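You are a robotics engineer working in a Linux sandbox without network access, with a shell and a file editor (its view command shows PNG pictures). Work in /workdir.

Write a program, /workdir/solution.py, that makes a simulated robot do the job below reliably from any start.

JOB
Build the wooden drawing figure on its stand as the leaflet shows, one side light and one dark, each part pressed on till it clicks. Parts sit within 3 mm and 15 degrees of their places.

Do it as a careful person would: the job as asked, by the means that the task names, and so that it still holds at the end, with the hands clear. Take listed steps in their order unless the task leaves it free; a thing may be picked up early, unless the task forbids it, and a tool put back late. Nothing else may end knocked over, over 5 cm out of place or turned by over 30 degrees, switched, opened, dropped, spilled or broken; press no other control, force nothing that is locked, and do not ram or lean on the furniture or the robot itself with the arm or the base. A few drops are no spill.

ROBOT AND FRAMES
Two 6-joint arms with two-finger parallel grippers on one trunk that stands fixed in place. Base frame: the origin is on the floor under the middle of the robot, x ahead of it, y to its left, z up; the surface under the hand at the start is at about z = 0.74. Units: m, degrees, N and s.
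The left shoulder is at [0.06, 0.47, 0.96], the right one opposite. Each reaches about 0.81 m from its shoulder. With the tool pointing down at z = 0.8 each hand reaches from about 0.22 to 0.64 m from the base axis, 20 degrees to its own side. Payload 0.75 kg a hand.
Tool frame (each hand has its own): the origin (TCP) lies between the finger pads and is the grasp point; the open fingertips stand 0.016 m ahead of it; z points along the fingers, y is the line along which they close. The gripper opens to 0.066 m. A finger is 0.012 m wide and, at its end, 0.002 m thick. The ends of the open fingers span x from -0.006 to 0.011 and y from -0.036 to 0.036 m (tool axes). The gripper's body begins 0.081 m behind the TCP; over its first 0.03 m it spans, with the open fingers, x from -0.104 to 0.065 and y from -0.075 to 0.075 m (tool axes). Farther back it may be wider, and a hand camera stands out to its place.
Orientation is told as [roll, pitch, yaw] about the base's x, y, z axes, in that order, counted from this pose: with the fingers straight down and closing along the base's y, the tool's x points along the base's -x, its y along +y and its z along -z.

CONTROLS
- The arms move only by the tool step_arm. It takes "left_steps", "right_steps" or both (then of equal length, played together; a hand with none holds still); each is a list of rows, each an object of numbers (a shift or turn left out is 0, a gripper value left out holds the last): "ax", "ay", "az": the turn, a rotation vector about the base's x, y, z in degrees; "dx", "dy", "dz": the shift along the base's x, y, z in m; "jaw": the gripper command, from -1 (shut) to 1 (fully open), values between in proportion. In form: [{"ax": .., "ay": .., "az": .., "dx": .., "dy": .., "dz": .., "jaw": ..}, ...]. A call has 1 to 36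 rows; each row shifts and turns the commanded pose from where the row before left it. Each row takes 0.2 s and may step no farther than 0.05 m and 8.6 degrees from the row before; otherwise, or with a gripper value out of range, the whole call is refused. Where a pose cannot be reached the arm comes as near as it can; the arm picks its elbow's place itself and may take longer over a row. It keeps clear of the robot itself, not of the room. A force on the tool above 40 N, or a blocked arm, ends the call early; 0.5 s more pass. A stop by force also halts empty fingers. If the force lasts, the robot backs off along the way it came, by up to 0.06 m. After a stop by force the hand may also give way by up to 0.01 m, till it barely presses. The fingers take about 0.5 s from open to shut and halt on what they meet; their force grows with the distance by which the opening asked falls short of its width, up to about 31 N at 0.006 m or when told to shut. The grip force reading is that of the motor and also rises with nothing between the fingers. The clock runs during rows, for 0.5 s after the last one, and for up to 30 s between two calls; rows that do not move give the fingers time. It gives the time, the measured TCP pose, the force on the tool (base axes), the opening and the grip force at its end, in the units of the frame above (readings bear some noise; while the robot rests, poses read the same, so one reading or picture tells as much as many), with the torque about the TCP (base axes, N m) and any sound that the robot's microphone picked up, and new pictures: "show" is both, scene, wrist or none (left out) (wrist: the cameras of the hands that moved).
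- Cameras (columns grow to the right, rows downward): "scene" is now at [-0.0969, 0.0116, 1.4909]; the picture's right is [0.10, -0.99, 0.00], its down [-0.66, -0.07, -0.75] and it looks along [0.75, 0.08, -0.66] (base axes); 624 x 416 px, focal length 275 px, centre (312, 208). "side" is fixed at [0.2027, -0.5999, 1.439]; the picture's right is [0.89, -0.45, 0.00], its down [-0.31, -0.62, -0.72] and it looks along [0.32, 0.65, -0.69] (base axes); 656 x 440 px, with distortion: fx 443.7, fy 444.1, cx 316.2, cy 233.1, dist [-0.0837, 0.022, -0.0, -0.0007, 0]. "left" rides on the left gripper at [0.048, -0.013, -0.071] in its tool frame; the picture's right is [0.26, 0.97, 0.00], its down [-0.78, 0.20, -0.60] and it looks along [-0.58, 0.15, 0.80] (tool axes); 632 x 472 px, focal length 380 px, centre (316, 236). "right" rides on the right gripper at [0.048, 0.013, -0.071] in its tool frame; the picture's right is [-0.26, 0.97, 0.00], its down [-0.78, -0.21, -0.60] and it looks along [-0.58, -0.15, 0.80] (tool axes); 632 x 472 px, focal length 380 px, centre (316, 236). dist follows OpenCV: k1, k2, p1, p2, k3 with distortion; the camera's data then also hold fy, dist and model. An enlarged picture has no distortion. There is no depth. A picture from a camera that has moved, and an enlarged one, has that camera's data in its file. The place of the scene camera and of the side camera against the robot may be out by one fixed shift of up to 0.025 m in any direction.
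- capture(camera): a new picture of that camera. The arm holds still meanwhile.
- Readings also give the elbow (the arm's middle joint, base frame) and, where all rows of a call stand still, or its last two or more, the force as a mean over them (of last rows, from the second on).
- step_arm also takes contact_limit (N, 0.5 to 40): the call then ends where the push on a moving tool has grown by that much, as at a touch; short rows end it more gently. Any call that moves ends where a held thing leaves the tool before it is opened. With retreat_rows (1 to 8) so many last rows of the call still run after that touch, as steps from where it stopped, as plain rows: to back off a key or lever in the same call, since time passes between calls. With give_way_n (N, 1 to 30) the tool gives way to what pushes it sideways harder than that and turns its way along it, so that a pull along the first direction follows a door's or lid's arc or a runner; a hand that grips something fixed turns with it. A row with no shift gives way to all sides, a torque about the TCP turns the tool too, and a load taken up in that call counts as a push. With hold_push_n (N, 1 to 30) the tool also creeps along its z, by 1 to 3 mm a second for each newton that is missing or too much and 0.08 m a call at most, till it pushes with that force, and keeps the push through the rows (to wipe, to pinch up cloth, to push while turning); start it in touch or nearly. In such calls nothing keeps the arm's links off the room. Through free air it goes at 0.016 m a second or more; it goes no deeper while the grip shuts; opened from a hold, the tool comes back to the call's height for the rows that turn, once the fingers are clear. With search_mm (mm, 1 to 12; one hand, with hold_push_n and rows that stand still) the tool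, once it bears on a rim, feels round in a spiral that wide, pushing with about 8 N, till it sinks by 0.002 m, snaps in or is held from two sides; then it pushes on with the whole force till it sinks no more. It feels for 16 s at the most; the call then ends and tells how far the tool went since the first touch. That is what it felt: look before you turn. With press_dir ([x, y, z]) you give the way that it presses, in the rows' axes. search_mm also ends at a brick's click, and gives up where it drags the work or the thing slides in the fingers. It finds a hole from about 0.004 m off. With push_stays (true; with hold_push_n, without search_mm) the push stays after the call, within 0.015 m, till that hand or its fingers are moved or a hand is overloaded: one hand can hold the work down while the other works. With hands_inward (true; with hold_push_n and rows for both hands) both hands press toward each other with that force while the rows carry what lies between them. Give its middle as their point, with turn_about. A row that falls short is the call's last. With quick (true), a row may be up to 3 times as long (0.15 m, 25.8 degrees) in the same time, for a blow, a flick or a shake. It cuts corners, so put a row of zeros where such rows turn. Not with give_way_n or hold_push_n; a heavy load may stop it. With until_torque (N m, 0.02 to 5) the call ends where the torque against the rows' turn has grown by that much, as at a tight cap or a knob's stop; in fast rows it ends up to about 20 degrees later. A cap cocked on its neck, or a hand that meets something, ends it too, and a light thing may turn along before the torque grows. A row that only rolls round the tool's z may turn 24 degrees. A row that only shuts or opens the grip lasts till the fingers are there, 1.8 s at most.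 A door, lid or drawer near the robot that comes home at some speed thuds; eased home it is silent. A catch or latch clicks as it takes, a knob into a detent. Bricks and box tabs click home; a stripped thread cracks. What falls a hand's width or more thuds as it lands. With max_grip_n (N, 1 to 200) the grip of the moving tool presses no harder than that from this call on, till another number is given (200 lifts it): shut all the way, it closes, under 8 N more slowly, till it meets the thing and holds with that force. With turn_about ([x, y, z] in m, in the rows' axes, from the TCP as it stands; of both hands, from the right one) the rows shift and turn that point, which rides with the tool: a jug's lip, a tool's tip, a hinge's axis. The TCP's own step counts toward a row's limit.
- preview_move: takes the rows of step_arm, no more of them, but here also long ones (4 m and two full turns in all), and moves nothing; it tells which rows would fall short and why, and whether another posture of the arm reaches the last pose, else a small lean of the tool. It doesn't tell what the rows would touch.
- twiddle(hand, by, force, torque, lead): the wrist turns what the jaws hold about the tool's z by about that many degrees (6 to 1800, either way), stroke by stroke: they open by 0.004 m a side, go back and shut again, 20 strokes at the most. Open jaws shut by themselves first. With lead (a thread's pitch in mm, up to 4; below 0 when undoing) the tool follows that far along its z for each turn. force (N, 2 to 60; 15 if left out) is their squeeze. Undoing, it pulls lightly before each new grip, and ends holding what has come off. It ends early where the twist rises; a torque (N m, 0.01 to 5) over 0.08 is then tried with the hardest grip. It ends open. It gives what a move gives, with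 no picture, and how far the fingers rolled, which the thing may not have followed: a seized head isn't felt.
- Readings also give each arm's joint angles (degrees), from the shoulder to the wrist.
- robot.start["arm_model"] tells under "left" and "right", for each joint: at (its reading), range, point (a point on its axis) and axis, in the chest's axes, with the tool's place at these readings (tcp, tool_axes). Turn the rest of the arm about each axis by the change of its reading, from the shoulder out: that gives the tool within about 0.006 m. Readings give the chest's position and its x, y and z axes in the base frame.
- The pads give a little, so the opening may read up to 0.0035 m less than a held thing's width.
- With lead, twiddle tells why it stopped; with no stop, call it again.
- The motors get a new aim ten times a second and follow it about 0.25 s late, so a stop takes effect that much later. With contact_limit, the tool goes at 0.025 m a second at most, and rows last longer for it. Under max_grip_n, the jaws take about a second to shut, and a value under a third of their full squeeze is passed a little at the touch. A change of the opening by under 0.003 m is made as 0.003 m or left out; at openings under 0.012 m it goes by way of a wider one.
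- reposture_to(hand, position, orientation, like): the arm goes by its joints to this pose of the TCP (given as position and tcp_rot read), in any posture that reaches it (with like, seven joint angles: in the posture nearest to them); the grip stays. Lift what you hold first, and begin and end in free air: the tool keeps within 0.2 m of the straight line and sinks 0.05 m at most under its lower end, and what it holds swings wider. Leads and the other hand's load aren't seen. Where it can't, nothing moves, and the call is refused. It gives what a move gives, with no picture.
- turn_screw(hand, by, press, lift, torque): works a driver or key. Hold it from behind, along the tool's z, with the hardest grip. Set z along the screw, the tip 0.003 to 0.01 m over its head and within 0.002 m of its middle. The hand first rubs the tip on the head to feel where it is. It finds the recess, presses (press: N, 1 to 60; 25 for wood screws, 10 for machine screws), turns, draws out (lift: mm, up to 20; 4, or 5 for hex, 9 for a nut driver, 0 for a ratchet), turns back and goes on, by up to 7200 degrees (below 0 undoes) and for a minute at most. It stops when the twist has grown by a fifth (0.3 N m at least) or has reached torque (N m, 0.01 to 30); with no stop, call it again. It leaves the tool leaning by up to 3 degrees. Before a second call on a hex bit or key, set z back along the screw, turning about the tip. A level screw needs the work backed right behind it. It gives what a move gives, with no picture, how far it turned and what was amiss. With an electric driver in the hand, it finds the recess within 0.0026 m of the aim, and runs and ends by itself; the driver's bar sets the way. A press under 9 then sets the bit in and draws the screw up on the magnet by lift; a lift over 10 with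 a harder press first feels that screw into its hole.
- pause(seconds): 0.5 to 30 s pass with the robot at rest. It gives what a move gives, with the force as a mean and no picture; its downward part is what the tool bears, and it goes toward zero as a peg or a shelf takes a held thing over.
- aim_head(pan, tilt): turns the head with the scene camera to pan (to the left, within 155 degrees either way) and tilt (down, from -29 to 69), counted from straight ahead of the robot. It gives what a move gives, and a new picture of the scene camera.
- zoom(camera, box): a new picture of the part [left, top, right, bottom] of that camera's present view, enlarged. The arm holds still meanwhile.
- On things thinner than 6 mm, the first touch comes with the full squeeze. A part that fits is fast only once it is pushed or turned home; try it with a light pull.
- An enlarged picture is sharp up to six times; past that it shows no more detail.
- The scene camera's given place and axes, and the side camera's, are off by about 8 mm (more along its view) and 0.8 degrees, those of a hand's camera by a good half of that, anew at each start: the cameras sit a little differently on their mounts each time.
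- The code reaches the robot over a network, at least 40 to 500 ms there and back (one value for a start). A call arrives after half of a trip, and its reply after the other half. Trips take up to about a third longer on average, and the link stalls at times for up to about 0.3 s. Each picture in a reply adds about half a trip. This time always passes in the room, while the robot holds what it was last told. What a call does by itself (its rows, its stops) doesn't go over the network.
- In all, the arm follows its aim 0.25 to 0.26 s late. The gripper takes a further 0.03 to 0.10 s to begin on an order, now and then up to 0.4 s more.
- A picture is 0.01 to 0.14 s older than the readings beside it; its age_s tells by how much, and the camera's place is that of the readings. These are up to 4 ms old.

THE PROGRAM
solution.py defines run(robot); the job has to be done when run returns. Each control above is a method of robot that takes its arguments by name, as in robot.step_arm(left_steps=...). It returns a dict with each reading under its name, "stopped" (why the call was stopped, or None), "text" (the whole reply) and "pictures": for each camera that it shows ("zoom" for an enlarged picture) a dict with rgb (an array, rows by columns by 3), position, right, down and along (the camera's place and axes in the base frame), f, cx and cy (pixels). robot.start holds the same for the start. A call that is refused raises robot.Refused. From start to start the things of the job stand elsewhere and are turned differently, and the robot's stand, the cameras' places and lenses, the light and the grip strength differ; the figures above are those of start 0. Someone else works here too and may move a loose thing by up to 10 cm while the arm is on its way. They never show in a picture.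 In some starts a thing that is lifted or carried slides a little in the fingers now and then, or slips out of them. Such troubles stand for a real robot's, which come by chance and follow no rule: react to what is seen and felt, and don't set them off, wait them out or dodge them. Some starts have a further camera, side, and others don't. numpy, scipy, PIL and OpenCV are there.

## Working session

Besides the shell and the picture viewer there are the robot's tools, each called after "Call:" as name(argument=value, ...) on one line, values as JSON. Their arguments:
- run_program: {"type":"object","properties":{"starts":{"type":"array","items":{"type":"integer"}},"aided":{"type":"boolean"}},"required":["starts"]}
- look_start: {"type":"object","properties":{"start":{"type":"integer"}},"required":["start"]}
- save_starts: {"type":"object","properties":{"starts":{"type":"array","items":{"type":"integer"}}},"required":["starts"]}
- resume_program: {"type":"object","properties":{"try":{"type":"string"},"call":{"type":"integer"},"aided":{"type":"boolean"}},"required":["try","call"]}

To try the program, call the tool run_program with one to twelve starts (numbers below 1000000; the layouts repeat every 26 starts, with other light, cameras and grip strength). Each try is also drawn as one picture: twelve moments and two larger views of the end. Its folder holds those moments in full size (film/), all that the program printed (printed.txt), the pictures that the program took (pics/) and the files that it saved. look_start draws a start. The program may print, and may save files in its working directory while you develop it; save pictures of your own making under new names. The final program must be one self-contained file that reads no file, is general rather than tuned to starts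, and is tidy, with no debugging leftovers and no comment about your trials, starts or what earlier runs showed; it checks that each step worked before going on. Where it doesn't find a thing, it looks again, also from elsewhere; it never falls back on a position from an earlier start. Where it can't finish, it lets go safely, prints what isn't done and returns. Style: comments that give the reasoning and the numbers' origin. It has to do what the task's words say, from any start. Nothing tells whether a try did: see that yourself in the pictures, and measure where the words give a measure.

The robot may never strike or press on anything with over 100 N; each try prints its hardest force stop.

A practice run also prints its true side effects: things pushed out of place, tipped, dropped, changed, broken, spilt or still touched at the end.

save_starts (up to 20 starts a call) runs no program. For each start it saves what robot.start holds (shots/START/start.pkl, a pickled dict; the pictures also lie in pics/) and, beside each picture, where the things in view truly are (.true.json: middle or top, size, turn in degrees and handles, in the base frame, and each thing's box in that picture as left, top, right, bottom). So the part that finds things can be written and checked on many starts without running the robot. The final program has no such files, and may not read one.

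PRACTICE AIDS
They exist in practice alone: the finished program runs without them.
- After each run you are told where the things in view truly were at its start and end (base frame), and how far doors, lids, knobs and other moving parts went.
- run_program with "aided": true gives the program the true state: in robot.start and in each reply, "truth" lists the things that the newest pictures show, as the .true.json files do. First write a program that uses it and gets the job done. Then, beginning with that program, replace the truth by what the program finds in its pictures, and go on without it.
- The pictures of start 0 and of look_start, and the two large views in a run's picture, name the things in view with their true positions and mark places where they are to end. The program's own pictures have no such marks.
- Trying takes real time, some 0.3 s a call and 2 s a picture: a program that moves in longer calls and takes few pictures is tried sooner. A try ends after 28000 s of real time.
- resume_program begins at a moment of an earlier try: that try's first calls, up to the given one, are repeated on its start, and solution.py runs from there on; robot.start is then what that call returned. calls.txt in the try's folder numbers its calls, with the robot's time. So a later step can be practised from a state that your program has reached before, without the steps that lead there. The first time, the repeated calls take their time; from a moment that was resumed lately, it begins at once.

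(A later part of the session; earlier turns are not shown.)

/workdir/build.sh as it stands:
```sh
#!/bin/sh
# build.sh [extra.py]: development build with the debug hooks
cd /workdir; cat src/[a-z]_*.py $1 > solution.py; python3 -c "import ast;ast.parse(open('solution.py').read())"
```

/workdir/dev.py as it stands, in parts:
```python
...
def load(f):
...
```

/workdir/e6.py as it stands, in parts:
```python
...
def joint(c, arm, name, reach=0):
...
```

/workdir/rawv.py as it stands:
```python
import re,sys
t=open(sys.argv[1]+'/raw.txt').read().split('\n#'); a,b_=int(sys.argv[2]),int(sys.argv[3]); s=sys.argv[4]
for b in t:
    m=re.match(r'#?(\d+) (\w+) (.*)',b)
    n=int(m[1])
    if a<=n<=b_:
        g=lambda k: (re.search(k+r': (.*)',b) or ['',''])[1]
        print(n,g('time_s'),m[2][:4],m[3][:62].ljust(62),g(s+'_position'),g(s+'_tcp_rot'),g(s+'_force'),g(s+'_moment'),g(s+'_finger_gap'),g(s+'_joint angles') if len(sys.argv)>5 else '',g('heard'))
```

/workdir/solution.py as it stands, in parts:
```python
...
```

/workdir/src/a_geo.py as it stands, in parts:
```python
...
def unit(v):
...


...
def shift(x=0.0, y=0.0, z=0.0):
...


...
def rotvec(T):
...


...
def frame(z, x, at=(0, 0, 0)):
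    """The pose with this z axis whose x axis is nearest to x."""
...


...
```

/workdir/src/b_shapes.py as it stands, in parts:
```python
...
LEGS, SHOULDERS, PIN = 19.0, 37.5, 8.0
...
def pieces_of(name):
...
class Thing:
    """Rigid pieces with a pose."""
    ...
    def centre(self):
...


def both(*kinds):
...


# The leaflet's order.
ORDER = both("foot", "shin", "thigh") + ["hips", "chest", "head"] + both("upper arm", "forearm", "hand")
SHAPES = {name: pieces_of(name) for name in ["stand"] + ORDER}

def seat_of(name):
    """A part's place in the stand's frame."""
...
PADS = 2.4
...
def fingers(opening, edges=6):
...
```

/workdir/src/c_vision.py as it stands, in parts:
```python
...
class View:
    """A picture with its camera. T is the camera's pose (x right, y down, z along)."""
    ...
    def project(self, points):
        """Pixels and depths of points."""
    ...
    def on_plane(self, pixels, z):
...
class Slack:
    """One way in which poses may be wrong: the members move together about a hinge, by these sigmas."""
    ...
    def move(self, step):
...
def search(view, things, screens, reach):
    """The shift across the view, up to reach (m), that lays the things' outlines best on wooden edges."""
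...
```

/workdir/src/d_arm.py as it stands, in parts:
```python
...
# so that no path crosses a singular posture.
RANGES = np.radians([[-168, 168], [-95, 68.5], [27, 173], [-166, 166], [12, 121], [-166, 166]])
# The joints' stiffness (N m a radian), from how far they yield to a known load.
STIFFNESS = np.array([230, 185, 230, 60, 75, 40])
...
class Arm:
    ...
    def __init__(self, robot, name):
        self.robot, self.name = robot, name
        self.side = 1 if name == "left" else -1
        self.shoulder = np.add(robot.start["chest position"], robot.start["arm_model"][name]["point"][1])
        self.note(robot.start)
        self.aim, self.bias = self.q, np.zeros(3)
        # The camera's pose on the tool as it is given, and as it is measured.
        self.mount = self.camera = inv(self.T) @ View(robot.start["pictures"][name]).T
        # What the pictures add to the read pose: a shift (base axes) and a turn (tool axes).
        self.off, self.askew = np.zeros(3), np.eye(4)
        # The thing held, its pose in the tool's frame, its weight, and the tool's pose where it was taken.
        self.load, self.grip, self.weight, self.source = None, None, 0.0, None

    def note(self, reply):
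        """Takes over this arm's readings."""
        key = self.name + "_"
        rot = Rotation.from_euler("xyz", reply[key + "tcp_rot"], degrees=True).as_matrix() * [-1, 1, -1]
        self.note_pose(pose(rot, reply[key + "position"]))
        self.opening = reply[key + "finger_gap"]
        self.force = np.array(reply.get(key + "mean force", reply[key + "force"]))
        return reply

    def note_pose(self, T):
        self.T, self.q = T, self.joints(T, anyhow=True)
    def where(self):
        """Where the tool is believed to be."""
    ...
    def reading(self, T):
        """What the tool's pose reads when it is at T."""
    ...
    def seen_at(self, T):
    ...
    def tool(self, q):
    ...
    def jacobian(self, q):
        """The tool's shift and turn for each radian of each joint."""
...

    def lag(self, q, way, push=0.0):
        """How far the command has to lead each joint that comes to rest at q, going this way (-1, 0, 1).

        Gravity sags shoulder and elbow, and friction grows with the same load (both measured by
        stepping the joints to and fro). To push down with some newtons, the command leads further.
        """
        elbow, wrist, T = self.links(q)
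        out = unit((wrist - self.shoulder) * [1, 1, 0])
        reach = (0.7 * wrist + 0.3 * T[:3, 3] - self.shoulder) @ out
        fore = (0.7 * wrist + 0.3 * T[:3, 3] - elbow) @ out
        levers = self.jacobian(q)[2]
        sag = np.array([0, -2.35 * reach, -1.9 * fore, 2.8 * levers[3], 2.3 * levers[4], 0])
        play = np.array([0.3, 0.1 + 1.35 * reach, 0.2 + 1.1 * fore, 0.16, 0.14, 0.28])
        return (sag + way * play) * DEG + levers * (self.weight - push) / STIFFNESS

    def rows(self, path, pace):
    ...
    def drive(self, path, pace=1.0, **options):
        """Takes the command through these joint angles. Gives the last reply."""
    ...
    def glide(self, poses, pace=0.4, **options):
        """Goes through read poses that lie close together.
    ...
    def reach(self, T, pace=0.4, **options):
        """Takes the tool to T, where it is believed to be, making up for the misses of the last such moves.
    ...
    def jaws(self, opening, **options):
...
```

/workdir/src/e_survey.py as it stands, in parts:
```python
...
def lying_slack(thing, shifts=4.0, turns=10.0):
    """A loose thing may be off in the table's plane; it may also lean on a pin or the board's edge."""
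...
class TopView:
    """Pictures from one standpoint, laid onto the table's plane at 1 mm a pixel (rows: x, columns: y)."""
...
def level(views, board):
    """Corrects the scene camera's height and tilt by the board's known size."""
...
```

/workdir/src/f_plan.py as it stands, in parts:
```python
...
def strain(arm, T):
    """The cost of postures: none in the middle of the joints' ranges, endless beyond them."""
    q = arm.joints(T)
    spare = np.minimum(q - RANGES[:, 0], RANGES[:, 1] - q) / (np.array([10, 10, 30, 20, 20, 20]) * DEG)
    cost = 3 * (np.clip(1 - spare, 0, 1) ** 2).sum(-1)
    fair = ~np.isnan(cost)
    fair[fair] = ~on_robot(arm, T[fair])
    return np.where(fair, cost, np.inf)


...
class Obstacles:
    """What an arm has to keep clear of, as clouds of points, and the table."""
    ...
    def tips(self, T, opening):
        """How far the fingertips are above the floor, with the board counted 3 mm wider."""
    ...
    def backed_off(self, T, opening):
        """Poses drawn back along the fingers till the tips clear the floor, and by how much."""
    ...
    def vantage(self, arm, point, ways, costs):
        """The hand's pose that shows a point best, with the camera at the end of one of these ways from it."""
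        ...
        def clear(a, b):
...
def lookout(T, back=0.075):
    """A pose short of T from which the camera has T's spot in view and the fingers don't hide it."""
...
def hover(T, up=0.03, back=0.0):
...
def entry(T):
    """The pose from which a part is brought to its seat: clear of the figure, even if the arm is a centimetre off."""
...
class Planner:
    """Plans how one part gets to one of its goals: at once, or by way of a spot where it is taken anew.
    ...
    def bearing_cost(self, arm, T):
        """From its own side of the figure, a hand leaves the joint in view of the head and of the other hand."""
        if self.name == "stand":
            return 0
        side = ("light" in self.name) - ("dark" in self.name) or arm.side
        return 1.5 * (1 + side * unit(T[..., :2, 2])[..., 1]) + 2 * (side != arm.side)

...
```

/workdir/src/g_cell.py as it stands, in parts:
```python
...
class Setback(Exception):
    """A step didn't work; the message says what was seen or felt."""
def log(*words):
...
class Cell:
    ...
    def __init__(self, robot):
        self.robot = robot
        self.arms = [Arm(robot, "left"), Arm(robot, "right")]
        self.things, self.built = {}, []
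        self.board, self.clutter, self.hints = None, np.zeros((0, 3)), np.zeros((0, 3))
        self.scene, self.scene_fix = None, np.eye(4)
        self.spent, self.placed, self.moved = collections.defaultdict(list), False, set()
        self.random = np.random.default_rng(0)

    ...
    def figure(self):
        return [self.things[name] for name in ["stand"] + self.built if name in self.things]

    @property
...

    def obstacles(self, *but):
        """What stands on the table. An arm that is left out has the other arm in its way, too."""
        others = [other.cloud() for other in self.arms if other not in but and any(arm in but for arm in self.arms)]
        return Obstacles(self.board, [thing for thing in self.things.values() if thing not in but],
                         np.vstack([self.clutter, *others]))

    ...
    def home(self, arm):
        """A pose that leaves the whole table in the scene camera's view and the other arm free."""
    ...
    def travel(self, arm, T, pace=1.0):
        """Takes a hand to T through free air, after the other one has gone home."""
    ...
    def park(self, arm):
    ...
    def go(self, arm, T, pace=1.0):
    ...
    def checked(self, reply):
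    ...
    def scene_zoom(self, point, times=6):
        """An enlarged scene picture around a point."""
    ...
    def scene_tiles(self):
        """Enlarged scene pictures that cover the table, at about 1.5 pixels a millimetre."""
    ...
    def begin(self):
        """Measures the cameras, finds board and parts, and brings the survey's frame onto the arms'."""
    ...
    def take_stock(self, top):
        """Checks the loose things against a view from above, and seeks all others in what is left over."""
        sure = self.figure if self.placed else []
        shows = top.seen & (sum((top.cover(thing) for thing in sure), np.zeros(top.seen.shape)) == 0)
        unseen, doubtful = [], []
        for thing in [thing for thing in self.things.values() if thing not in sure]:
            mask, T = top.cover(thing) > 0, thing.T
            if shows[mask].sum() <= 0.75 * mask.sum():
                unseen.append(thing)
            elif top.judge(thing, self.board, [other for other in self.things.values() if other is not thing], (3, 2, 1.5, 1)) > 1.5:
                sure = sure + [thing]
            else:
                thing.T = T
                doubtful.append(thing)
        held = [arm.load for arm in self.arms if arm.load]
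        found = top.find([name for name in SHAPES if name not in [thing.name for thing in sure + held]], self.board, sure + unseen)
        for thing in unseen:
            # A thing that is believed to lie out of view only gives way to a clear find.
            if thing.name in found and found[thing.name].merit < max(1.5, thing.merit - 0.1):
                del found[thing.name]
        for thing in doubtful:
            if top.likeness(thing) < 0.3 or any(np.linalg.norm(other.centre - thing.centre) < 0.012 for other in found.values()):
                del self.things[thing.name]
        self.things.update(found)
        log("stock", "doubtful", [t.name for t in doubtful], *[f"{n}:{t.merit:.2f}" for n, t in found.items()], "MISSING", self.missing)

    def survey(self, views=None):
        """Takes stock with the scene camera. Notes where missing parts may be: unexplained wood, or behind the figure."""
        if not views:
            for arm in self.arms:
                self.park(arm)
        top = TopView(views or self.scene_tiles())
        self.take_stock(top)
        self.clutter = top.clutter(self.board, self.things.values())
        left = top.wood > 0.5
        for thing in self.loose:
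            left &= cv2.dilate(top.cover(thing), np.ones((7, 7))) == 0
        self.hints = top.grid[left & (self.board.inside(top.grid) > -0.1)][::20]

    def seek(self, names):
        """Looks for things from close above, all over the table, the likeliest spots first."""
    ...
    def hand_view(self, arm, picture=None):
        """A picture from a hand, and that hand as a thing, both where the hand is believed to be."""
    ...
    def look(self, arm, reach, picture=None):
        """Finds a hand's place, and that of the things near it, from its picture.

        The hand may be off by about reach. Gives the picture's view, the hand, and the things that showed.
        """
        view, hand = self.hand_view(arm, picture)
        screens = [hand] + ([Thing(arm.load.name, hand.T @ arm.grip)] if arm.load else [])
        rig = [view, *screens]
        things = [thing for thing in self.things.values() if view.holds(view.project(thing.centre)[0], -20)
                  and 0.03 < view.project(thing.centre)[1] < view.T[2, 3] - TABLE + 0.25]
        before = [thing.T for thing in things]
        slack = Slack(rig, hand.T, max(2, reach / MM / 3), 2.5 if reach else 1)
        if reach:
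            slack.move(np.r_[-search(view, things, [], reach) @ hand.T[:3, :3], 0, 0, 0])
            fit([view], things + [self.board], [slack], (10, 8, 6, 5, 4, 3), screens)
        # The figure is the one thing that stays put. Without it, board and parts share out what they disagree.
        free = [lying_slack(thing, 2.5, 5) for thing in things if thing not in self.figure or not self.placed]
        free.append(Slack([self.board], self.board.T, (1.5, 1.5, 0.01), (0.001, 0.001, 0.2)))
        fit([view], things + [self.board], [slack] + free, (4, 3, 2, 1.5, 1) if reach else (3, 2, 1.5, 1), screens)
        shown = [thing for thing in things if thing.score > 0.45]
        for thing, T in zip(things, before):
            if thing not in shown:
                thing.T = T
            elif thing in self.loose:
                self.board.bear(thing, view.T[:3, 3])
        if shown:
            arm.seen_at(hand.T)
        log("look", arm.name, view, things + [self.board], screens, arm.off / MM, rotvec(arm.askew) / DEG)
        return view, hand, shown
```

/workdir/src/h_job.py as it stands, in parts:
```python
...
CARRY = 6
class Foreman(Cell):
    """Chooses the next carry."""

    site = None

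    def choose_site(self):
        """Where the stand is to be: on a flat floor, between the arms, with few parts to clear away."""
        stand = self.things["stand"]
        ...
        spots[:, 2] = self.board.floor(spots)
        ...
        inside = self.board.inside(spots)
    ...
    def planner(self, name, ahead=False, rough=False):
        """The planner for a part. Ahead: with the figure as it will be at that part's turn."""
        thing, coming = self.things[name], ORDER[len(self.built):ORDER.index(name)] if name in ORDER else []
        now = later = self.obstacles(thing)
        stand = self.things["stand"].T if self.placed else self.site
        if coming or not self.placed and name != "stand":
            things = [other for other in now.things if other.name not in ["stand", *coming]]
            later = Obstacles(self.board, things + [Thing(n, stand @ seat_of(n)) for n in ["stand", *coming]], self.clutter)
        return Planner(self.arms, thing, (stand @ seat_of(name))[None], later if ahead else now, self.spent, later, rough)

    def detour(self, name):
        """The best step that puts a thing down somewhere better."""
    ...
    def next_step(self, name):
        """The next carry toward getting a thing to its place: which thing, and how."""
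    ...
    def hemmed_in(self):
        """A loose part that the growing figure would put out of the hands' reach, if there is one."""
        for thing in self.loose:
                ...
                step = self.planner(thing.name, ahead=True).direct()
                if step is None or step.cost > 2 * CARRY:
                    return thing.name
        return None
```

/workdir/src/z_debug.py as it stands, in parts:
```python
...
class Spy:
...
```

```bash
cd /workdir && python3 rawv.py runs/022_start4 18 55 left | grep -v "zoom\|capt" | cut -c1-200; python3 rawv.py runs/022_start4 18 55 right | grep "right_steps" | cut -c1-200
```

```text
19 64.1 step {'left_steps': ('3 rows', [-0.0033, -0.0196, -0.0108], None)}  [0.3534, 0.1042, 0.773] [1.5, 39.7, 60.0] [-7.4, 6.8, 5.4] [0.11, 0.11, -0.07] 0.0569  
20 65.3 step {'left_steps': ('2 rows', [-0.0042, -0.0066, -0.0091], None)}  [0.351, 0.0982, 0.765] [1.3, 39.7, 60.1] [-7.4, 7.7, 5.7] [0.08, 0.02, -0.02] 0.0569  
22 67.4 step {'left_steps': ('1 rows', [0, 0, 0], -1.0)}                    [0.3516, 0.096, 0.7648] [1.1, 39.7, 59.6] [-7.9, 7.0, 5.5] [0.03, -0.12, 0.1] 0.0425  
23 68.4 step {'left_steps': ('1 rows', [0, 0, 0], None)}                    [0.3518, 0.0956, 0.7647] [0.9, 39.7, 59.5] [-1.1, 3.5, 4.6] [-0.09, -0.04, -0.19] 0.0425  
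24 70.4 step {'left_steps': ('6 rows', [0.0013, 0.0026, 0.0586], None)}     [0.3512, 0.0955, 0.8143] [1.0, 39.7, 59.3] [8.4, -7.0, -5.5] [-0.05, -0.12, 0.05] 0.0425  
26 76.3 step {'left_steps': ('22 rows', [0.0075, 0.1169, -0.0206], None)}   [0.36, 0.2094, 0.8059] [0.0, -50.3, 56.0] [1.1, -2.6, 3.4] [0.13, 0.12, 0.05] 0.0425  
28 78.8 step {'left_steps': ('4 rows', [0.006, -0.0018, -0.0206], None)}    [0.3626, 0.2118, 0.7832] [2.7, -52.3, 57.8] [-6.8, 8.0, 3.9] [-0.08, 0.04, -0.22] 0.0425  
30 80.6 step {'left_steps': ('3 rows', [-0.0009, -0.0046, -0.0143], None)}  [0.3639, 0.2106, 0.7708] [2.4, -52.4, 58.0] [-6.3, 9.0, 8.1] [-0.06, 0.1, -0.01] 0.0425  
31 82.6 step {'left_steps': ('1 rows', [0, 0, 0], 0.5606060606060606)}      [0.364, 0.2103, 0.7706] [2.3, -52.3, 58.0] [-0.9, 1.3, -1.0] [0.08, -0.14, 0.06] 0.0515  
32 83.6 step {'left_steps': ('1 rows', [0, 0, 0], None)}                    [0.364, 0.2103, 0.7706] [2.3, -52.3, 58.0] [-0.6, 0.8, 0.0] [0.08, -0.11, 0.07] 0.0515  
33 86.0 step {'left_steps': ('8 rows', [-0.035, -0.0563, 0.0394], None)}    [0.3313, 0.1536, 0.808] [2.6, -52.5, 57.8] [-3.8, 11.9, 3.5] [-0.1, -0.12, -0.08] 0.0515  
35 95.3 step {'left_steps': ('36 rows', [0.0448, 0.1088, 0.0561], None)}    [0.3739, 0.2571, 0.8581] [-29.0, -25.9, -92.6] [9.8, -4.8, -3.8] [0.11, 0.06, 0.04] 0.0515  
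36 98.0 step {'left_steps': ('10 rows', [0.028, 0.0138, -0.0487], None)}    [0.4043, 0.2718, 0.8183] [4.7, -45.4, -126.9] [2.5, -0.4, 3.2] [0.0, 0.12, -0.11] 0.0515  
38 100.3 step {'left_steps': ('1 rows', [0, 0, 0], 0.7162576014619728)}      [0.404, 0.272, 0.8179] [4.6, -45.4, -126.8] [-0.9, 0.2, 0.7] [0.11, -0.1, 0.09] 0.0565  
39 102.1 step {'left_steps': ('5 rows', [-0.0285, -0.038, -0.0179], None)}   [0.3755, 0.2343, 0.7947] [2.4, -45.3, -120.1] [7.7, -0.9, -3.8] [-0.01, 0.0, -0.21] 0.0565  
41 104.0 step {'left_steps': ('3 rows', [-0.0056, -0.0145, -0.0214], None)}  [0.3673, 0.2205, 0.7765] [-0.2, -44.8, -121.8] [-9.1, 3.3, 3.1] [-0.06, -0.16, 0.01] 0.0565  
42 105.2 step {'left_steps': ('2 rows', [-0.0077, -0.006, -0.0098], None)}   [0.3646, 0.215, 0.7703] [0.0, -44.9, -122.0] [0.4, 0.3, 4.7] [0.11, 0.12, -0.12] 0.0569  
44 107.3 step {'left_steps': ('1 rows', [0, 0, 0], -1.0)}                    [0.364, 0.2145, 0.77] [-0.2, -45.0, -121.8] [-2.9, 4.3, 7.9] [-0.02, -0.08, -0.01] 0.0425  
45 108.3 step {'left_steps': ('1 rows', [0, 0, 0], None)}                    [0.3641, 0.2144, 0.77] [-0.2, -45.0, -121.8] [-3.8, 3.8, 8.4] [-0.02, -0.07, 0.04] 0.0425  
46 110.3 step {'left_steps': ('6 rows', [0.0035, 0.0015, 0.0593], None)}     [0.3639, 0.2143, 0.8197] [-0.3, -45.0, -121.9] [9.1, -3.1, -6.5] [-0.06, -0.16, 0.06] 0.0425  
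48 112.8 step {'left_steps': ('6 rows', [0.0887, -0.113, 0.0086], None)}     [0.4508, 0.1063, 0.8299] [2.4, -44.6, -91.8] [-8.4, 5.6, 3.1] [0.02, -0.06, -0.22] 0.0425  
49 118.5 step {'right_steps': ('23 rows', [0.1046, 0.4141, -0.1995], None)}  [0.4513, 0.1054, 0.8302] [2.6, -44.6, -91.9] [-5.9, 3.8, 2.9] [0.05, -0.05, -0.17] 0.0425  
54 123.1 step {'left_steps': ('4 rows', [0.0007, -0.0115, -0.0173], None)}   [0.4516, 0.0943, 0.8127] [-0.5, -44.4, -91.1] [-10.0, 6.9, 3.5] [0.08, -0.13, 0.0] 0.0425  
55 124.3 step {'left_steps': ('2 rows', [0.0058, 0.0037, -0.0054], None)}    [0.4529, 0.0941, 0.8071] [-0.4, -44.5, -91.3] [-9.5, 4.9, 3.0] [0.03, 0.09, -0.03] 0.0425  
49 118.5 step {'right_steps': ('23 rows', [0.1046, 0.4141, -0.1995], None)}  [0.3853, -0.0986, 0.8558] [55.0, -31.6, 15.4] [0.5, -0.6, 2.9] [0.12, 0.02, 0.07] 0.0659  
```

```bash
cd /workdir && tail -22 runs/022_start16/log.txt | cut -c1-240; tail -45 runs/022_start16/raw.txt | cut -c1-250; python3 - <<'EOF'
import pickle
s=pickle.load(open('shots/0/start.pkl','rb'))
for k,v in s['arm_model']['left'].items(): print(k,v)
EOF
```

```text
c9 64s 36p stock doubtful [] light hand:1.78 light shin:1.78 dark shin:1.76 head:1.75 light upper arm:1.74 light thigh:1.72 stand:1.72 dark hand:1.71 dark foot:1.70 dark thigh:1.70 dark upper arm:1.67 chest:1.66 hips:1.66 dark forearm:1.64 
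c9 65s 37p look left d001 liha:0.93 lish:0.88 he:0.93 liupar:0.86 lith:0.87 st:0.92 lifa:0.78 bo:0.89 [12.8 3.9 0.7] [-1.0 1.5 -0.5]
c9 66s 38p stock doubtful [] MISSING ['light foot']
c9 67s 39p look right d002 dash:0.90 st:0.73 daha:0.88 dafo:0.85 dath:0.87 daupar:0.86 ch:0.83 dafa:0.86 bo:0.93 [7.3 8.8 4.1] [-2.6 0.8 1.2]
c9 70s 41p stock doubtful [] MISSING ['light foot']
c11 95s 42p look right d003 st:0.85 ch:0.77 bo:0.88 [5.5 -2.5 7.3] [-1.7 1.6 1.6]
c11 96s 44p stock doubtful [] light foot:1.42 MISSING []
c11 96s 44p site [464.2 24.6 749.9] True
c11 102s 49p STEP light foot left 36.78 False True [0.6 -7.7 -6.4] [1.0 6.4 -7.6]
c14 114s 50p look left d004 ch:0.00 lifo:0.72 [5.5 -3.5 3.8] [1.5 4.0 -3.5]
c17 118s 50p look left d005 lifo:0.73 [5.8 -3.6 1.0] [1.4 4.8 -3.3]
c17 118s 50p miss [-0.6 0.1 -26.5] [0.3 4.3 3.1] tips 8.87 [0.4 0.3 0.5]
c18 126s 50p miss [-5.4 0.1 -13.1] [0.2 -0.2 -0.2] tips 13.56 [-0.7 1.4 -1.5]
c20 131s 50p look left d006 lifo:0.67 [5.1 -4.1 0.5] [1.6 4.9 -3.2]
c20 131s 50p miss [-7.9 0.4 -3.6] [2.3 -0.5 1.4] tips 9.07 [-1.5 1.4 -1.5]
c24 157s 50p look left d007 lifo:0.69 [5.5 -4.1 -0.4] [1.6 4.6 -3.4]
c24 157s 50p miss [-6.3 3.5 -3.3] [-1.0 -2.6 -3.2] tips 8.64 [-1.5 0.8 -1.5]
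c27 174s 50p look left d008 lifo:0.72 [5.4 -4.7 -0.2] [1.5 4.4 -3.5]
c27 174s 50p miss [-8.3 5.1 -1.0] [-2.4 -4.4 -3.2] tips 8.08 [-1.5 0.5 -1.5]
c29 177s 50p closed 14.60 43.09
c33 206s 50p held d009 lifo:0.27 [2.2 0.1 -1.1] [0.8 -1.3 -2.3] 14.20
c34 210s 51p reply step_arm None ['left hand out of reach, approached as far as the arm can: row 7 (row 7: joint 6 at its end (1 is at the shoulder); short by 0.009 m and 2.0 degrees)']
left_position: [0.5868, 0.0449, 0.8062]
left_tcp_rot: [12.8, -50.7, -53.7]
left_force: [1.5, -0.4, -4.9]
left_moment: [-0.13, -0.03, 0.02]
left_finger_gap: 0.0142
left_grasp_force: 26.8
left_joint angles: [39.4, 51.7, 0.0, 72.8, 156.9, -4.0, -166.0]
left_elbow: [0.2709, 0.2969, 1.099]
right_position: [0.2718, -0.5085, 1.0543]
right_tcp_rot: [-1.7, -1.4, 1.4]
right_force: [1.1, -0.7, -0.1]
right_moment: [0.01, -0.01, -0.02]
right_finger_gap: 0.0661
right_grasp_force: 0.1
right_joint angles: [-9.0, -28.5, 0.0, 118.1, -1.4, 88.7, -10.4]
right_elbow: [-0.029, -0.4562, 1.2519]
left joints allow a turn about the tool's z of: [10.0, -360.0]
chest position: [0.0002, -0.0002, 0.9599]
chest axes: [[1.0, 0.0, 0.0], [0.0, 1.0, 0.0], [0.0, 0.0, 1.0]]
head pan, tilt: [0.0, 50.0]
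#33 capture {'camera': 'left'} 
taken
#34 step_arm {'left_steps': ('29 rows', [-0.1041, 0.2168, -0.0263], None)} 
time_s: 122.8
left_position: [0.5549, 0.0754, 0.9586]
left_tcp_rot: [21.3, -51.7, -61.4]
left_force: [8.4, -7.0, -2.2]
left_moment: [-0.06, -0.11, -0.06]
left_finger_gap: 0.0142
left_grasp_force: 26.9
left_joint angles: [39.8, 28.6, 0.0, 85.2, 161.0, -12.3, -174.7]
left_elbow: [0.21, 0.345, 1.1951]
left hand out of reach, approached as far as the arm can: row 7 (row 7: joint 6 at its end (1 is at the shoulder); short by 0.009 m and 2.0 degrees)
right_position: [0.2718, -0.5085, 1.0543]
right_tcp_rot: [-1.7, -1.4, 1.4]
right_force: [0.2, -0.5, -0.5]
right_moment: [0.01, 0.01, -0.02]
right_finger_gap: 0.0661
right_grasp_force: 0.0
right_joint angles: [-9.0, -28.5, 0.0, 118.1, -1.4, 88.7, -10.4]
right_elbow: [-0.029, -0.4562, 1.2519]
left joints allow a turn about the tool's z of: [0.0, -350.0]
chest position: [0.0002, -0.0002, 0.9599]
chest axes: [[1.0, 0.0, 0.0], [0.0, 1.0, 0.0], [0.0, 0.0, 1.0]]
head pan, tilt: [0.0, 50.0]
at [50.96, 11.89, 0.0, 77.89, 0.07, 91.48, 50.67]
range [[-175.0, 175.0], [-104.0, 70.0], [0.0, 0.0], [2.0, 178.0], [-175.0, 175.0], [-105.0, 126.0], [-175.0, 175.0]]
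point [[0.06, 0.47, -0.048], [0.06, 0.47, 0.0], [0.06, 0.47, 0.0], [0.1356, 0.3767, 0.2813], [0.2616, 0.2214, 0.2821], [0.3246, 0.1437, 0.2825], [0.323, 0.1454, 0.1778]]
axis [[0.0, 0.0, -1.0], [0.7767, 0.6299, 0.0], [0.0, 0.0, 0.0], [0.7767, 0.6299, 0.0], [-0.6299, 0.7767, -0.0039], [0.7767, 0.6299, -0.0013], [0.0148, -0.0163, 0.9998]]
slides [False, False, False, False, False, False, False]
tcp [0.3217, 0.147, 0.0828]
tool_axes [[-0.9999, 0.0041, 0.0141], [0.0043, 0.9999, 0.0162], [-0.014, 0.0162, -0.9998]]
```

```bash
cd /workdir
python3 - <<'EOF'
import re
def sub(path, old, new, count=1):
    s=open(path).read(); assert old in s, (path, old); open(path,'w').write(s.replace(old,new,count))
d='src/d_arm.py'
sub(d,"[-166, 166], [12, 121], [-166, 166]])","[-168, 168], [19, 120], [-168, 168]])")
sub(d,"""        self.note(robot.start)
        self.aim, self.bias = self.q, np.zeros(3)
        # The camera's pose on the tool as it is given, and as it is measured.
        self.mount = self.camera = inv(self.T) @ View(robot.start["pictures"][name]).T
""","""        # How many more joints have been heard to snap home than to pop loose during this arm's moves.
        self.snaps = 0
        self.note(robot.start)
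        self.aim, self.bias = self.q, np.zeros(3)
        # The camera's pose on the tool as it is given, and as it is measured.
        self.lens = View(robot.start["pictures"][name])
        self.mount = self.camera = inv(self.T) @ self.lens.T
""")
sub(d,"""        self.force = np.array(reply.get(key + "mean force", reply[key + "force"]))
""","""        self.force = np.array(reply.get(key + "mean force", reply[key + "force"]))
        heard = str(reply.get("heard"))
        self.snaps += heard.count("snap") - heard.count("pop")
""")
sub(d,"def lag(self, q, way, push=0.0):","def lag(self, q, way):")
sub(d,"stepping the joints to and fro). To push down with some newtons, the command leads further.","stepping the joints to and fro).")
sub(d,"levers * (self.weight - push) / STIFFNESS\n","""levers * self.weight / STIFFNESS

    def thrust(self, q, at):
        \"\"\"How much further the command has to lead to push down with a newton, without twist, at a point (tool frame).\"\"\"
        J = self.jacobian(q)
        return -(J[:3].T + np.cross(J[3:].T, self.tool(q)[:3, :3] @ at))[:, 2] / STIFFNESS
""")
f='src/f_plan.py'
sub(f,"""    spare = np.minimum(q - RANGES[:, 0], RANGES[:, 1] - q) / (np.array([10, 10, 30, 20, 20, 20]) * DEG)
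    cost = 3 * (np.clip(1 - spare, 0, 1) ** 2).sum(-1)
""","""    spare = np.minimum(q - RANGES[:, 0], RANGES[:, 1] - q)
    # The tool lies up to 6 degrees from where it is read; the straighter the wrist, the more the rolls turn for that.
    spare[..., 3::2] = (spare[..., 3::2] + 7 * DEG) * np.sin(q[..., 4:5]) - 7 * DEG
    cost = 3 * (np.clip(1 - spare / (np.array([10, 10, 30, 15, 20, 15]) * DEG), 0, 1) ** 2).sum(-1)
    cost = np.where((spare < 0).any(-1), np.nan, cost)
""")
sub(f,"""        return 1.5 * (1 + side * unit(T[..., :2, 2])[..., 1]) + 2 * (side != arm.side)""",
"""        outward = side * unit(T[..., :2, 2])[..., 1]
        # From the other side it would have to reach past the rod.
        return np.where(outward > 0.3, np.inf, 1.5 * (1 + outward) + 2 * (side != arm.side))""")
EOF
export OMP_NUM_THREADS=1 OPENBLAS_NUM_THREADS=1; (python3 t1.py 1 2 4 5 7 > v/t1a.txt 2>&1 &) ; python3 t1.py 10 11 12 14 16 > v/t1b.txt 2>&1; sleep 5; cat v/t1a.txt v/t1b.txt
```

```text
1 51s [0.46 0.02] 23 lifo:r31>(0.41,-0.19,lR) lifo:r25>(0.40,-0.21,l) lifo:r12>(0.42,-0.20,u) lifo:r8 dafo:r5>(0.39,-0.20,l) dafo:r5 Hch:r27>(0.42,-0.33,l) lish:l2>(0.38,0.22,l) lish:l0 dash:r0 lith:l0 dath:r0 hi:l2 ch:r11>(0.41,-0.35,u) ch:r2 he:l0 liupar:l0 daupar:r0 lifo:l0 dafo:r2 liha:l9>(0.39,0.24,lR) liha:l2 daha:r9
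2 22s [ 0.43 -0.  ] 23 dafo:r2>(0.34,-0.23,l) st:r1 lifo:l10>(0.42,0.24,u) lifo:l7 dafo:r6>(0.42,-0.32,l) dafo:r4 Hdath:l8>(0.33,-0.14,lR) Hch:l7>(0.44,0.22,u) lish:l0 dash:r1 lith:l1 dath:r1 hi:l8>(0.33,0.21,lR) hi:l2 ch:l3 he:l0 liupar:l0>(0.43,0.22,l) liupar:l0 daupar:l4 lifo:l2 dafo:r0 liha:l4 daha:r4
4 21s [0.46 0.07] 19 lifo:l9>(0.37,0.21,u) lifo:l5 dafo:r6>(0.42,-0.14,l) dafo:r5 Hliupar:r11>(0.43,-0.16,l) lish:l0 dash:r0 lith:l0 dath:r0 hi:l9 ch:r2 he:l0 liupar:l3 daupar:r1 lifo:l0 dafo:r1 liha:l9 daha:l19>(0.39,0.23,lR) daha:l4
10 21s [0.43 0.03] 21 st:l1 lifo:l11>(0.41,0.29,u) lifo:l5 dafo:r10>(0.37,-0.27,u) dafo:r5 Hch:r27>(0.31,-0.28,l) lish:l0 dash:r1 lith:l1 dath:r0 hi:l11>(0.41,0.21,lR) hi:l2 ch:r7>(0.41,-0.31,u) ch:r2 he:l0 liupar:l0 daupar:r4 lifo:l1 dafo:r0 FAIL no hand can take the light hand daha:r8
11 23s [0.48 0.02] 20 st:l0 lifo:l20>(0.41,0.22,uR) lifo:l5 dafo:r13>(0.40,-0.29,lR) dafo:r6 lish:l1 dash:r1 lith:l0 dath:r0 hi:l12>(0.40,0.20,lR) hi:l1 FAIL no hand can take the chest he:l0 liupar:l1 daupar:r0 lifo:l1 dafo:r3 liha:l5>(0.41,0.18,l) liha:l2 daha:r10
12 31s [0.51 0.05] 18 dafo:r6>(0.40,-0.21,l) st:l1 lifo:l8>(0.44,0.27,u) lifo:l5 dafo:r6 lish:l0 dash:l6 lith:l10 dath:l10 hi:l2 ch:r3 he:l0 liupar:l0 daupar:l3 lifo:l10 dafo:r2 liha:l2 daha:r3
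14 18s [ 0.43 -0.  ] 21 st:l0 lifo:l29>(0.46,0.20,l) lifo:l11>(0.47,0.18,u) lifo:l5 dafo:r6 lish:l1 dash:r0 lith:l0 dath:r1 hi:r3 ch:r27>(0.30,-0.17,l) ch:r10>(0.30,-0.20,u) ch:r2 he:l0 liupar:l3 daupar:r1 lifo:l6 dafo:r1 liha:l3 daha:r13>(0.42,-0.18,lR) daha:r2
16 19s [0.46 0.03] 18 lifo:l11>(0.37,0.17,lR) lifo:l4 dafo:r15>(0.46,-0.19,u) dafo:r9 Hch:r10>(0.41,-0.34,u) lish:l0 dash:r1 lith:l0 dath:r0 hi:l9 ch:r2 he:l0 liupar:l0 daupar:r0 lifo:l1 dafo:r0 liha:l3 daha:r11
```

```bash
cd /workdir && python3 - <<'EOF'
def sub(path, old, new, count=1):
    s=open(path).read(); assert old in s, (path, old); open(path,'w').write(s.replace(old,new,count))
g='src/g_cell.py'
sub(g,"""        # The figure is the one thing that stays put. Without it, board and parts share out what they disagree.
        free = [lying_slack(thing, 2.5, 5) for thing in things if thing not in self.figure or not self.placed]
        free.append(Slack([self.board], self.board.T, (1.5, 1.5, 0.01), (0.001, 0.001, 0.2)))
""","""        # Board, figure and parts share out what they disagree.
        free = [lying_slack(thing, 2.5, 5) for thing in things if thing not in self.figure]
        free.append(Slack([self.board], self.board.T, (1.5, 1.5, 0.01), (0.001, 0.001, 0.2)))
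        if self.figure:
            free.append(self.figure_slack(1.5, 1))
""")
sub(g,"""        before = [thing.T for thing in things]
        slack = Slack(rig""","""        before = {thing: thing.T for thing in things + self.figure}
        slack = Slack(rig""")
sub(g,"""        for thing, T in zip(things, before):
            if thing not in shown:
                thing.T = T
            elif thing in self.loose:
""","""        kept = shown + (self.figure if set(self.figure) & set(shown) else [])
        for thing, T in before.items():
            if thing not in kept:
                thing.T = T
            elif thing not in self.figure:
""")
sub(g,"""        return [self.things[name] for name in ["stand"] + self.built if name in self.things]
""","""        return [self.things[name] for name in self.built]
""")
sub(g,"""        self.things, self.built = {}, []
""","""        # The things by name, and the names of those that are in their places, the stand first.
        self.things, self.built = {}, []
""")
sub(g,"self.spent, self.placed, self.moved = collections.defaultdict(list), False, set()","self.spent, self.moved = collections.defaultdict(list), set()")
sub(g,"sure = self.figure if self.placed else []","sure = self.figure")
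sub(g,"""    def obstacles(self, *but):""","""    def figure_slack(self, shifts, turns):
        \"\"\"The stand slides on the board under a push of some 5 N, with all that is on it.\"\"\"
        return Slack(self.figure, self.things["stand"].T, (shifts, shifts, 0.3), (0.1, 0.1, turns))

    def obstacles(self, *but):""")
sub(g,"""        top = TopView(views or self.scene_tiles())
""","""        top = TopView(views or self.scene_tiles())
        if self.figure:
            self.follow_figure(top.views)
""")
sub(g,"""    def survey(self, views=None):""","""    def follow_figure(self, views):
        \"\"\"Fits the figure to the scene camera's pictures, in case it has been pushed.\"\"\"
        start, tried = [thing.T for thing in self.figure], []
        views = [view for view in views if np.linalg.norm(view.project(self.figure[-1].centre)[0] / view.size - 0.5) < 1.2]
        for yaw in (None, 0, 15, -15, 35, -35):
            for thing, T in zip(self.figure, start):
                thing.T = T
            if yaw is not None:
                slack = self.figure_slack(10, 10)
                slack.move(np.r_[0, 0, 0, 0, 0, yaw * DEG])
                at = self.figure[0].centre
                whole = self.scene_zoom(at, 3)
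                pixel = whole.project(at + search(whole, self.figure, [], 0.11))[0]
                slack.move(np.r_[(whole.on_plane(pixel, at[2]) - at) @ slack.hinge[:3, :3], 0, 0, 0])
            fit(views, self.figure, [self.figure_slack(5, 8)], (6, 4, 3, 2, 1.5, 1), self.loose)
            score = np.average([thing.score for thing in self.figure], weights=[thing.seen + 1 for thing in self.figure])
            tried.append((score, [thing.T for thing in self.figure]))
            log("figure", yaw, score, self.figure[0].T[:3, 3] / MM, rotvec(self.figure[0].T) / DEG)
            if score > 0.6:
                break
        score, poses = max(tried, key=lambda entry: entry[0])
        for thing, T in zip(self.figure, poses if score > 0.4 else start):
            thing.T = T

    def survey(self, views=None):""")
h='src/h_job.py'
sub(h,"""ORDER[len(self.built):ORDER.index(name)] if name in ORDER else []
        now = later = self.obstacles(thing)
        stand = self.things["stand"].T if self.placed else self.site
        if coming or not self.placed and name != "stand":
            things = [other for other in now.things if other.name not in ["stand", *coming]]
            later = Obstacles(self.board, things + [Thing(n, stand @ seat_of(n)) for n in ["stand", *coming]], self.clutter)
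        return Planner(self.arms, thing, (stand @ seat_of(name))[None], later if ahead else now, self.spent, later, rough)
""","""ORDER[len(self.built):ORDER.index(name)]
        now = later = self.obstacles(thing)
        if coming:
            things = [other for other in now.things if other.name not in coming]
            later = Obstacles(self.board, things + [Thing(n, self.site @ seat_of(n)) for n in coming], self.clutter)
        return Planner(self.arms, thing, (self.site @ seat_of(name))[None], later if ahead else now, self.spent, later, rough)
""")
sub(h,"""    site = None

    def choose_site""","""    chosen_site = None

    @property
    def site(self):
        \"\"\"The stand's pose under the figure.\"\"\"
        return self.things["stand"].T if self.built else self.chosen_site

    def choose_site""")
b='src/b_shapes.py'
sub(b,"""ORDER = both("foot", "shin", "thigh") + ["hips", "chest", "head"] + both("upper arm", "forearm", "hand")
SHAPES = {name: pieces_of(name) for name in ["stand"] + ORDER}""","""ORDER = ["stand"] + both("foot", "shin", "thigh") + ["hips", "chest", "head"] + both("upper arm", "forearm", "hand")
SHAPES = {name: pieces_of(name) for name in ORDER}""")
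EOF
cat > src/i_work.py <<'EOF'
# ---------------------------------------------------------------------------
# Handling the parts
# ---------------------------------------------------------------------------

class Worker(Foreman):
    """Takes parts, puts them down and presses them on."""

    def take(self, name, step):
        """Takes a part as planned. Gives False, with nothing touched, if it doesn't lie as was thought."""
        arm, thing = step.arm, self.things[name]
        thing.T, opening = step.start, min(step.width + CLEARANCE, STROKE)

        def goal():
            return self.obstacles(thing).backed_off(thing.T @ step.grip, opening)[0]
        planned = goal()
        self.spent[name].append((arm.name, planned))
        self.travel(arm, lookout(planned))
        view, hand, _ = self.look(arm, 0.025)
        if thing.score < 0.6:
            self.take_stock(TopView([view], [hand]))
        far, turned = gap(planned, goal())
        if self.things.get(name) is not thing or thing.score < 0.45 or far > 0.012 or turned > 12 * DEG:
            return False
        arm.jaws(opening)
        for back in (0.03, 0.012, 0, 0, 0):
            self.checked(arm.reach(goal() @ shift(0, 0, -back)))
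            if back != 0.012:
                self.look(arm, 0)
            miss = (inv(goal()) @ arm.where())[:3, 3]
            log("miss", miss / MM, rotvec(inv(goal()) @ arm.where()) / DEG, "tips", self.obstacles().tips(arm.where(), arm.opening) / MM, arm.bias / MM)
            if (np.abs(miss) < np.multiply((2.5, 2.5, 1.5), MM)).all():
                break
        arm.jaws(0)
        arm.step([{}])
        log("closed", arm.opening / MM, step.width / MM)
        # The pads give by up to 3.5 mm. A rough grip may also turn the part between them.
        if arm.opening < (4 * MM if step.rough else step.width - 5 * MM) or arm.opening > step.width + 4 * MM:
            raise Setback(f"the fingers closed to {arm.opening / MM:.0f} mm on the {name}, not to {step.width / MM:.0f}")
        # The pads centre and square the part; along their faces it stays as it lay.
        slip = inv(arm.where()) @ thing.T @ step.grip
        arm.grip = shift(slip[0, 3], 0, slip[2, 3]) @ ry(rotvec(slip)[1]) @ inv(step.grip)
        arm.load, arm.source = self.things.pop(name), arm.where()
        # The stand weighs 0.6 kg; the parts are too light to matter.
        arm.weight = 5.9 if name == "stand" else 0.0
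        self.checked(arm.glide([hover(arm.T, 0.02), hover(arm.T, 0.05)]))
        self.look_in_hand(arm)
        return True

    def look_in_hand(self, arm):
        """Finds how the load sits between the fingers. Gives the hand's view, the hand and the load."""
        view, hand = self.hand_view(arm)
        if arm.opening < 4 * MM:
            raise Setback(f"the {arm.load.name} has left the fingers")
        pads, tried = hand.T @ shift(PADS * MM, 0, 0.008), []
        for pitch, slide in itertools.product((0, 15, -15), (0, 7, -7)):
            part = Thing(arm.load.name, pads @ shift(slide * MM) @ ry(pitch * DEG) @ inv(pads) @ hand.T @ arm.grip)
            slack = Slack([part], pads, (3, 1.5, 3), (4, 10, 3))
            fit([view], [part], [slack], (5, 4, 3, 2, 1, 1), [hand])
            tried.append(part)
            if part.score > 0.6:
                break
        part = max(tried, key=lambda part: part.score)
        change = inv(pads) @ part.T @ inv(hand.T @ arm.grip) @ pads
        if part.score > 0.45:
            arm.grip = inv(hand.T) @ part.T
        part.T = hand.T @ arm.grip
        log("held", view, [part], [hand], change[:3, 3] / MM, rotvec(change) / DEG, arm.opening / MM, len(tried))
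        return view, hand, part

    def let_go(self, arm, T):
        """Opens the hand a little, leaving its load at T, and draws it back."""
        thing, arm.load, arm.weight = arm.load, None, 0.0
        thing.T, self.things[thing.name] = T, thing
        # The arm stops pushing as the fingers open, but its command stays; that is taken back in one row.
        arm.jaws(min(arm.opening + 9 * MM, STROKE))
        arm.drive([arm.q + arm.lag(arm.q, 0)], 2)
        return thing

    def withdraw(self, arm):
        self.checked(arm.glide([arm.T @ shift(0, 0, -0.025), lookout(arm.T)]))

    def put(self, arm, place):
        """Puts a hand's load down."""
        def goal():
            T = place @ inv(arm.grip)
            return hover(T, max(0, -self.obstacles().tips(T, arm.opening)))
        self.travel(arm, hover(goal(), 0.04))
        self.look(arm, 0.02)
        self.checked(arm.reach(hover(goal(), 0.012)))
        self.look(arm, 0)
        self.checked(arm.reach(hover(goal(), -2 * MM), 0.2))
        log("put down", (arm.where() @ arm.grip - place)[:3, 3] / MM, arm.force)
        if arm.weight:
            arm.weight = 0.0
            arm.glide([arm.reading(hover(goal(), -1 * MM))], 0.2)
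        T = arm.where() @ arm.grip
        thing = self.let_go(arm, shift(*T[:2, 3] - place[:2, 3], 0) @ place)
        self.withdraw(arm)
        view, hand, _ = self.look(arm, 0.01)
        if thing.score < 0.6:
            self.take_stock(TopView([view], [hand]))

    def post_watcher(self, arm, point):
        """Brings a hand to where it sees a joint from the front and its own side, nearly level. Tells whether it can."""
        options = list(itertools.product((0.24, 0.30), (25, 40, 55), (12, 22, 34)))
        ways = [far * np.array([-np.sin(a * DEG) * np.cos(e * DEG), arm.side * np.cos(a * DEG) * np.cos(e * DEG), np.sin(e * DEG)])
                for far, a, e in options]
        costs = [((a - 35) / 20) ** 2 + ((e - 12) / 15) ** 2 + 5 * far for far, a, e in options]
        T = self.obstacles(arm).vantage(arm, point, ways, costs)
        if T is None:
            return False
        self.go(arm, T)
        return bool(self.look(arm, 0.04)[2])

    def hand_zoom(self, arm, point):
        """An enlarged picture of the 0.15 m around a point in a hand's view."""
        view = arm.lens
        view.T = arm.where() @ arm.camera
        pixel, depth = view.project(point)
        size = view.size * min(0.15 * view.f / depth / view.size[0], 1)
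        corner = np.clip(pixel - size / 2, 0, view.size - size)
        return self.hand_view(arm, self.robot.zoom(camera=arm.name, box=[*corner.tolist(), *(corner + size).tolist()])["pictures"]["zoom"])[0]

    def sight(self, arm, watcher, seat, reach=0.0):
        """Measures the held part against its seat (in the stand's frame), from all sides that can see the joint.

        Gives the part's pose in the seat's frame. With a reach, the hand may be off by that much.
        """
        point = (self.site @ seat)[:3, 3] + 0.015 * UP
        views = [self.scene_zoom(point)] + ([self.hand_zoom(watcher, point)] if watcher else [])
        own, hand, part = self.look_in_hand(arm)
        rig = [own, hand, part]
        figure = [thing for thing in self.figure if thing.name == "stand" or abs(thing.centre[2] - point[2]) < 0.12]
        slacks = [Slack([view], shift(*point), *sigmas) for view, sigmas in zip(views, ((2, 0.3), (4, 1.5)))]
        slacks.append(self.figure_slack(2, 1.5))
        if reach:
            for view, slack in zip(views, slacks):
                slack.move(np.r_[-search(view, figure, [hand, part], 0.008), 0, 0, 0])
            fit(views, figure, slacks, (3, 2, 1.5), [hand, part])
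            across = np.vstack([view.T[:3, :2].T for view in views])
            found = np.concatenate([search(view, [part], [hand, *figure], reach) @ view.T[:3, :2] for view in views])
            change = shift(*np.linalg.solve(across.T @ across + 0.02 * np.eye(3), across.T @ found))
            for member in rig:
                member.T = change @ member.T
        slacks += [Slack(rig, shift(*part.T[:3, 3]), 5, 2.5), Slack([part], hand.T @ shift(0, 0, 0.008), (1.5, 0.7, 1.5), (2, 4, 2))]
        fit(views + [own], figure + [part], slacks, (4, 3, 2, 1.5, 1, 0.7) if reach else (2.5, 1.5, 1, 0.7), [hand])
        arm.seen_at(hand.T)
        arm.grip = inv(hand.T) @ part.T
        if watcher:
            watcher.seen_at(views[1].T @ inv(watcher.camera))
        miss = inv(self.site @ seat) @ part.T
        for view in views + [own]:
            log("  ", view, figure + [part], [hand])
        log("sight", miss[:3, 3] / MM, rotvec(miss) / DEG, "inhand", slacks[-1].used[:3] / MM, slacks[-1].used[3:] / DEG,
            "off", arm.off / MM, rotvec(arm.askew) / DEG, "site", self.site[:3, 3] / MM, rotvec(self.site) / DEG)
        if min(part.score, np.mean([thing.score for thing in figure if thing.seen > 10] or [0])) < 0.35:
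            raise Setback(f"the {part.name} and its seat don't show where they should")
        return miss

    def mount(self, arm, goal):
        """Brings a hand's load onto its pin and presses it home."""
        name, seat = arm.load.name, inv(self.site) @ goal
        # The rod meets the hips 2 mm before the pins do.
        top = (PIN + 2 * (name == "hips")) * MM
        self.travel(arm, entry(goal @ inv(arm.grip)))
        watcher = self.other(arm)
        if not self.post_watcher(watcher, goal[:3, 3]):
            watcher = None
        self.sight(arm, watcher, seat, 0.015)

        def lower(height):
            self.checked(arm.reach(self.site @ seat @ shift(0, 0, height) @ inv(arm.grip), 0.25))
            miss = (inv(self.site @ seat) @ arm.where() @ arm.grip)[:3, 3]
            log("lower", height / MM, miss / MM, arm.force, arm.bias / MM)
            if np.linalg.norm(miss - height * UP) > 0.01:
                raise Setback(f"the {name} is held up on its way down")
            return miss
        lower(top + 0.018)
        lower(top + 0.012)
        self.sight(arm, watcher, seat)
        for _ in range(5):
            # The last two steps go the same way, so that no joint has to turn back near the pin.
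            lower(top + 0.007)
            lower(top + 0.0025)
            if np.linalg.norm(self.sight(arm, watcher, seat)[:2, 3]) < 1.5 * MM:
                lower(top - 0.003)
                if lower(0)[2] < 4 * MM:
                    break
            lower(top + 0.012)
        else:
            raise Setback(f"the {name} doesn't find its pin")
        self.sight(arm, watcher, seat)
        self.press(arm, seat)

    def press(self, arm, seat):
        way, q = arm.last
        rest, thrust = q + arm.lag(q, way), arm.thrust(q, arm.grip[:3, 3])
        for push in (4, 7, 10, 13, 16, 19):
            arm.drive([rest + push * thrust], 1)
            log("push", push, (inv(self.site @ seat) @ arm.where() @ arm.grip)[:3, 3] / MM, arm.force, arm.opening / MM)
            if sum(each.snaps for each in self.arms) >= len(self.built):
                break
        thing = self.let_go(arm, self.site @ seat)
        self.built.append(thing.name)
        self.withdraw(arm)
        log("BUILT", thing.name, sum(each.snaps for each in self.arms), len(self.built) - 1)

    def advance(self):
        """Does the next carry."""
        name = ORDER[len(self.built)]
        if name not in self.things:
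            self.survey()
        if name not in self.things:
            self.seek([name])
        if name not in self.things:
            raise Setback(f"the {name} is not to be seen")
        if name == "stand":
            self.chosen_site = self.choose_site()
            if self.chosen_site is self.things[name].T:
                self.built.append(name)
                return
        # The feet are too low to be in the way; from the shins on, the figure is.
        other, step = self.hemmed_in() if name == "light shin" else (None, None)
        if other is None:
            other, step = self.next_step(name)
        log("STEP", other, step.arm.name, step.cost, step.final, step.rough, (step.goal @ step.grip)[:3, 2] * 10, (step.goal @ step.grip)[:3, 0] * 10)
        seat = inv(self.site) @ step.goal
        if not self.take(other, step):
            return
        if step.final and other != "stand":
            self.mount(step.arm, self.site @ seat)
        else:
            self.put(step.arm, step.goal)
            self.spent[other].clear()
            self.moved.add(other)
EOF
python3 - <<'EOF'
def sub(path, old, new, count=1):
    s=open(path).read(); assert old in s, (path, old); open(path,'w').write(s.replace(old,new,count))
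h='/workdir/src/h_job.py'
sub(h,'''        """A loose part that the growing figure would put out of the hands' reach, if there is one."""''','''        """A loose part that the growing figure would put out of the hands' reach, and a carry that takes it away."""''')
sub(h,"""                if step is None or step.cost > 2 * CARRY:
                    return thing.name
        return None""","""                if (step is None or step.cost > 2 * CARRY) and (step := self.detour(thing.name)):
                    return thing.name, step
                self.moved.add(thing.name)
        return None, None""")
EOF
cat >> src/z_debug.py <<'EOF'
class _P(pickle.Pickler):
    def persistent_id(s, o):
        if isinstance(o, type) and globals().get(o.__name__) is o: return ('cls', o.__name__)
        if isinstance(o, Spy): return ('robot', 0)
        if isinstance(o, list) and o and isinstance(o[0], Piece):
            for n, p in SHAPES.items():
                if p is o: return ('shape', n)
def dump(c):
    with open('state%04d.pkl' % _CALLS[0], 'wb') as f: _P(f).dump(c)
def restore(path, robot):
    class U(pickle.Unpickler):
        def persistent_load(s, p): return globals()[p[1]] if p[0] == 'cls' else SHAPES[p[1]] if p[0] == 'shape' else robot
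    return U(open(path, 'rb')).load()
EOF
cat > e10.py <<'EOF'
RESUME = None
def run(robot):
    import traceback
    spy = Spy(robot)
    if RESUME:
        c = restore('/workdir/runs/%s/state%04d.pkl' % RESUME, spy); _CALLS[0] = RESUME[1]
    else:
        c = Worker(spy); c.begin()
    try:
        for k in range(45):
            if len(c.built) == len(ORDER): break
            dump(c); c.advance()
        for a in c.arms: c.park(a)
    except Setback as e: print('setback', e); log('SETBACK', e)
    except Exception: print(traceback.format_exc()[-600:])
    print(c.built[-1], sum(a.snaps for a in c.arms), len(c.built) - 1, _CALLS[0], int(time.time() - _T0))
EOF
./build.sh e10.py
```

```text
(no output)
```

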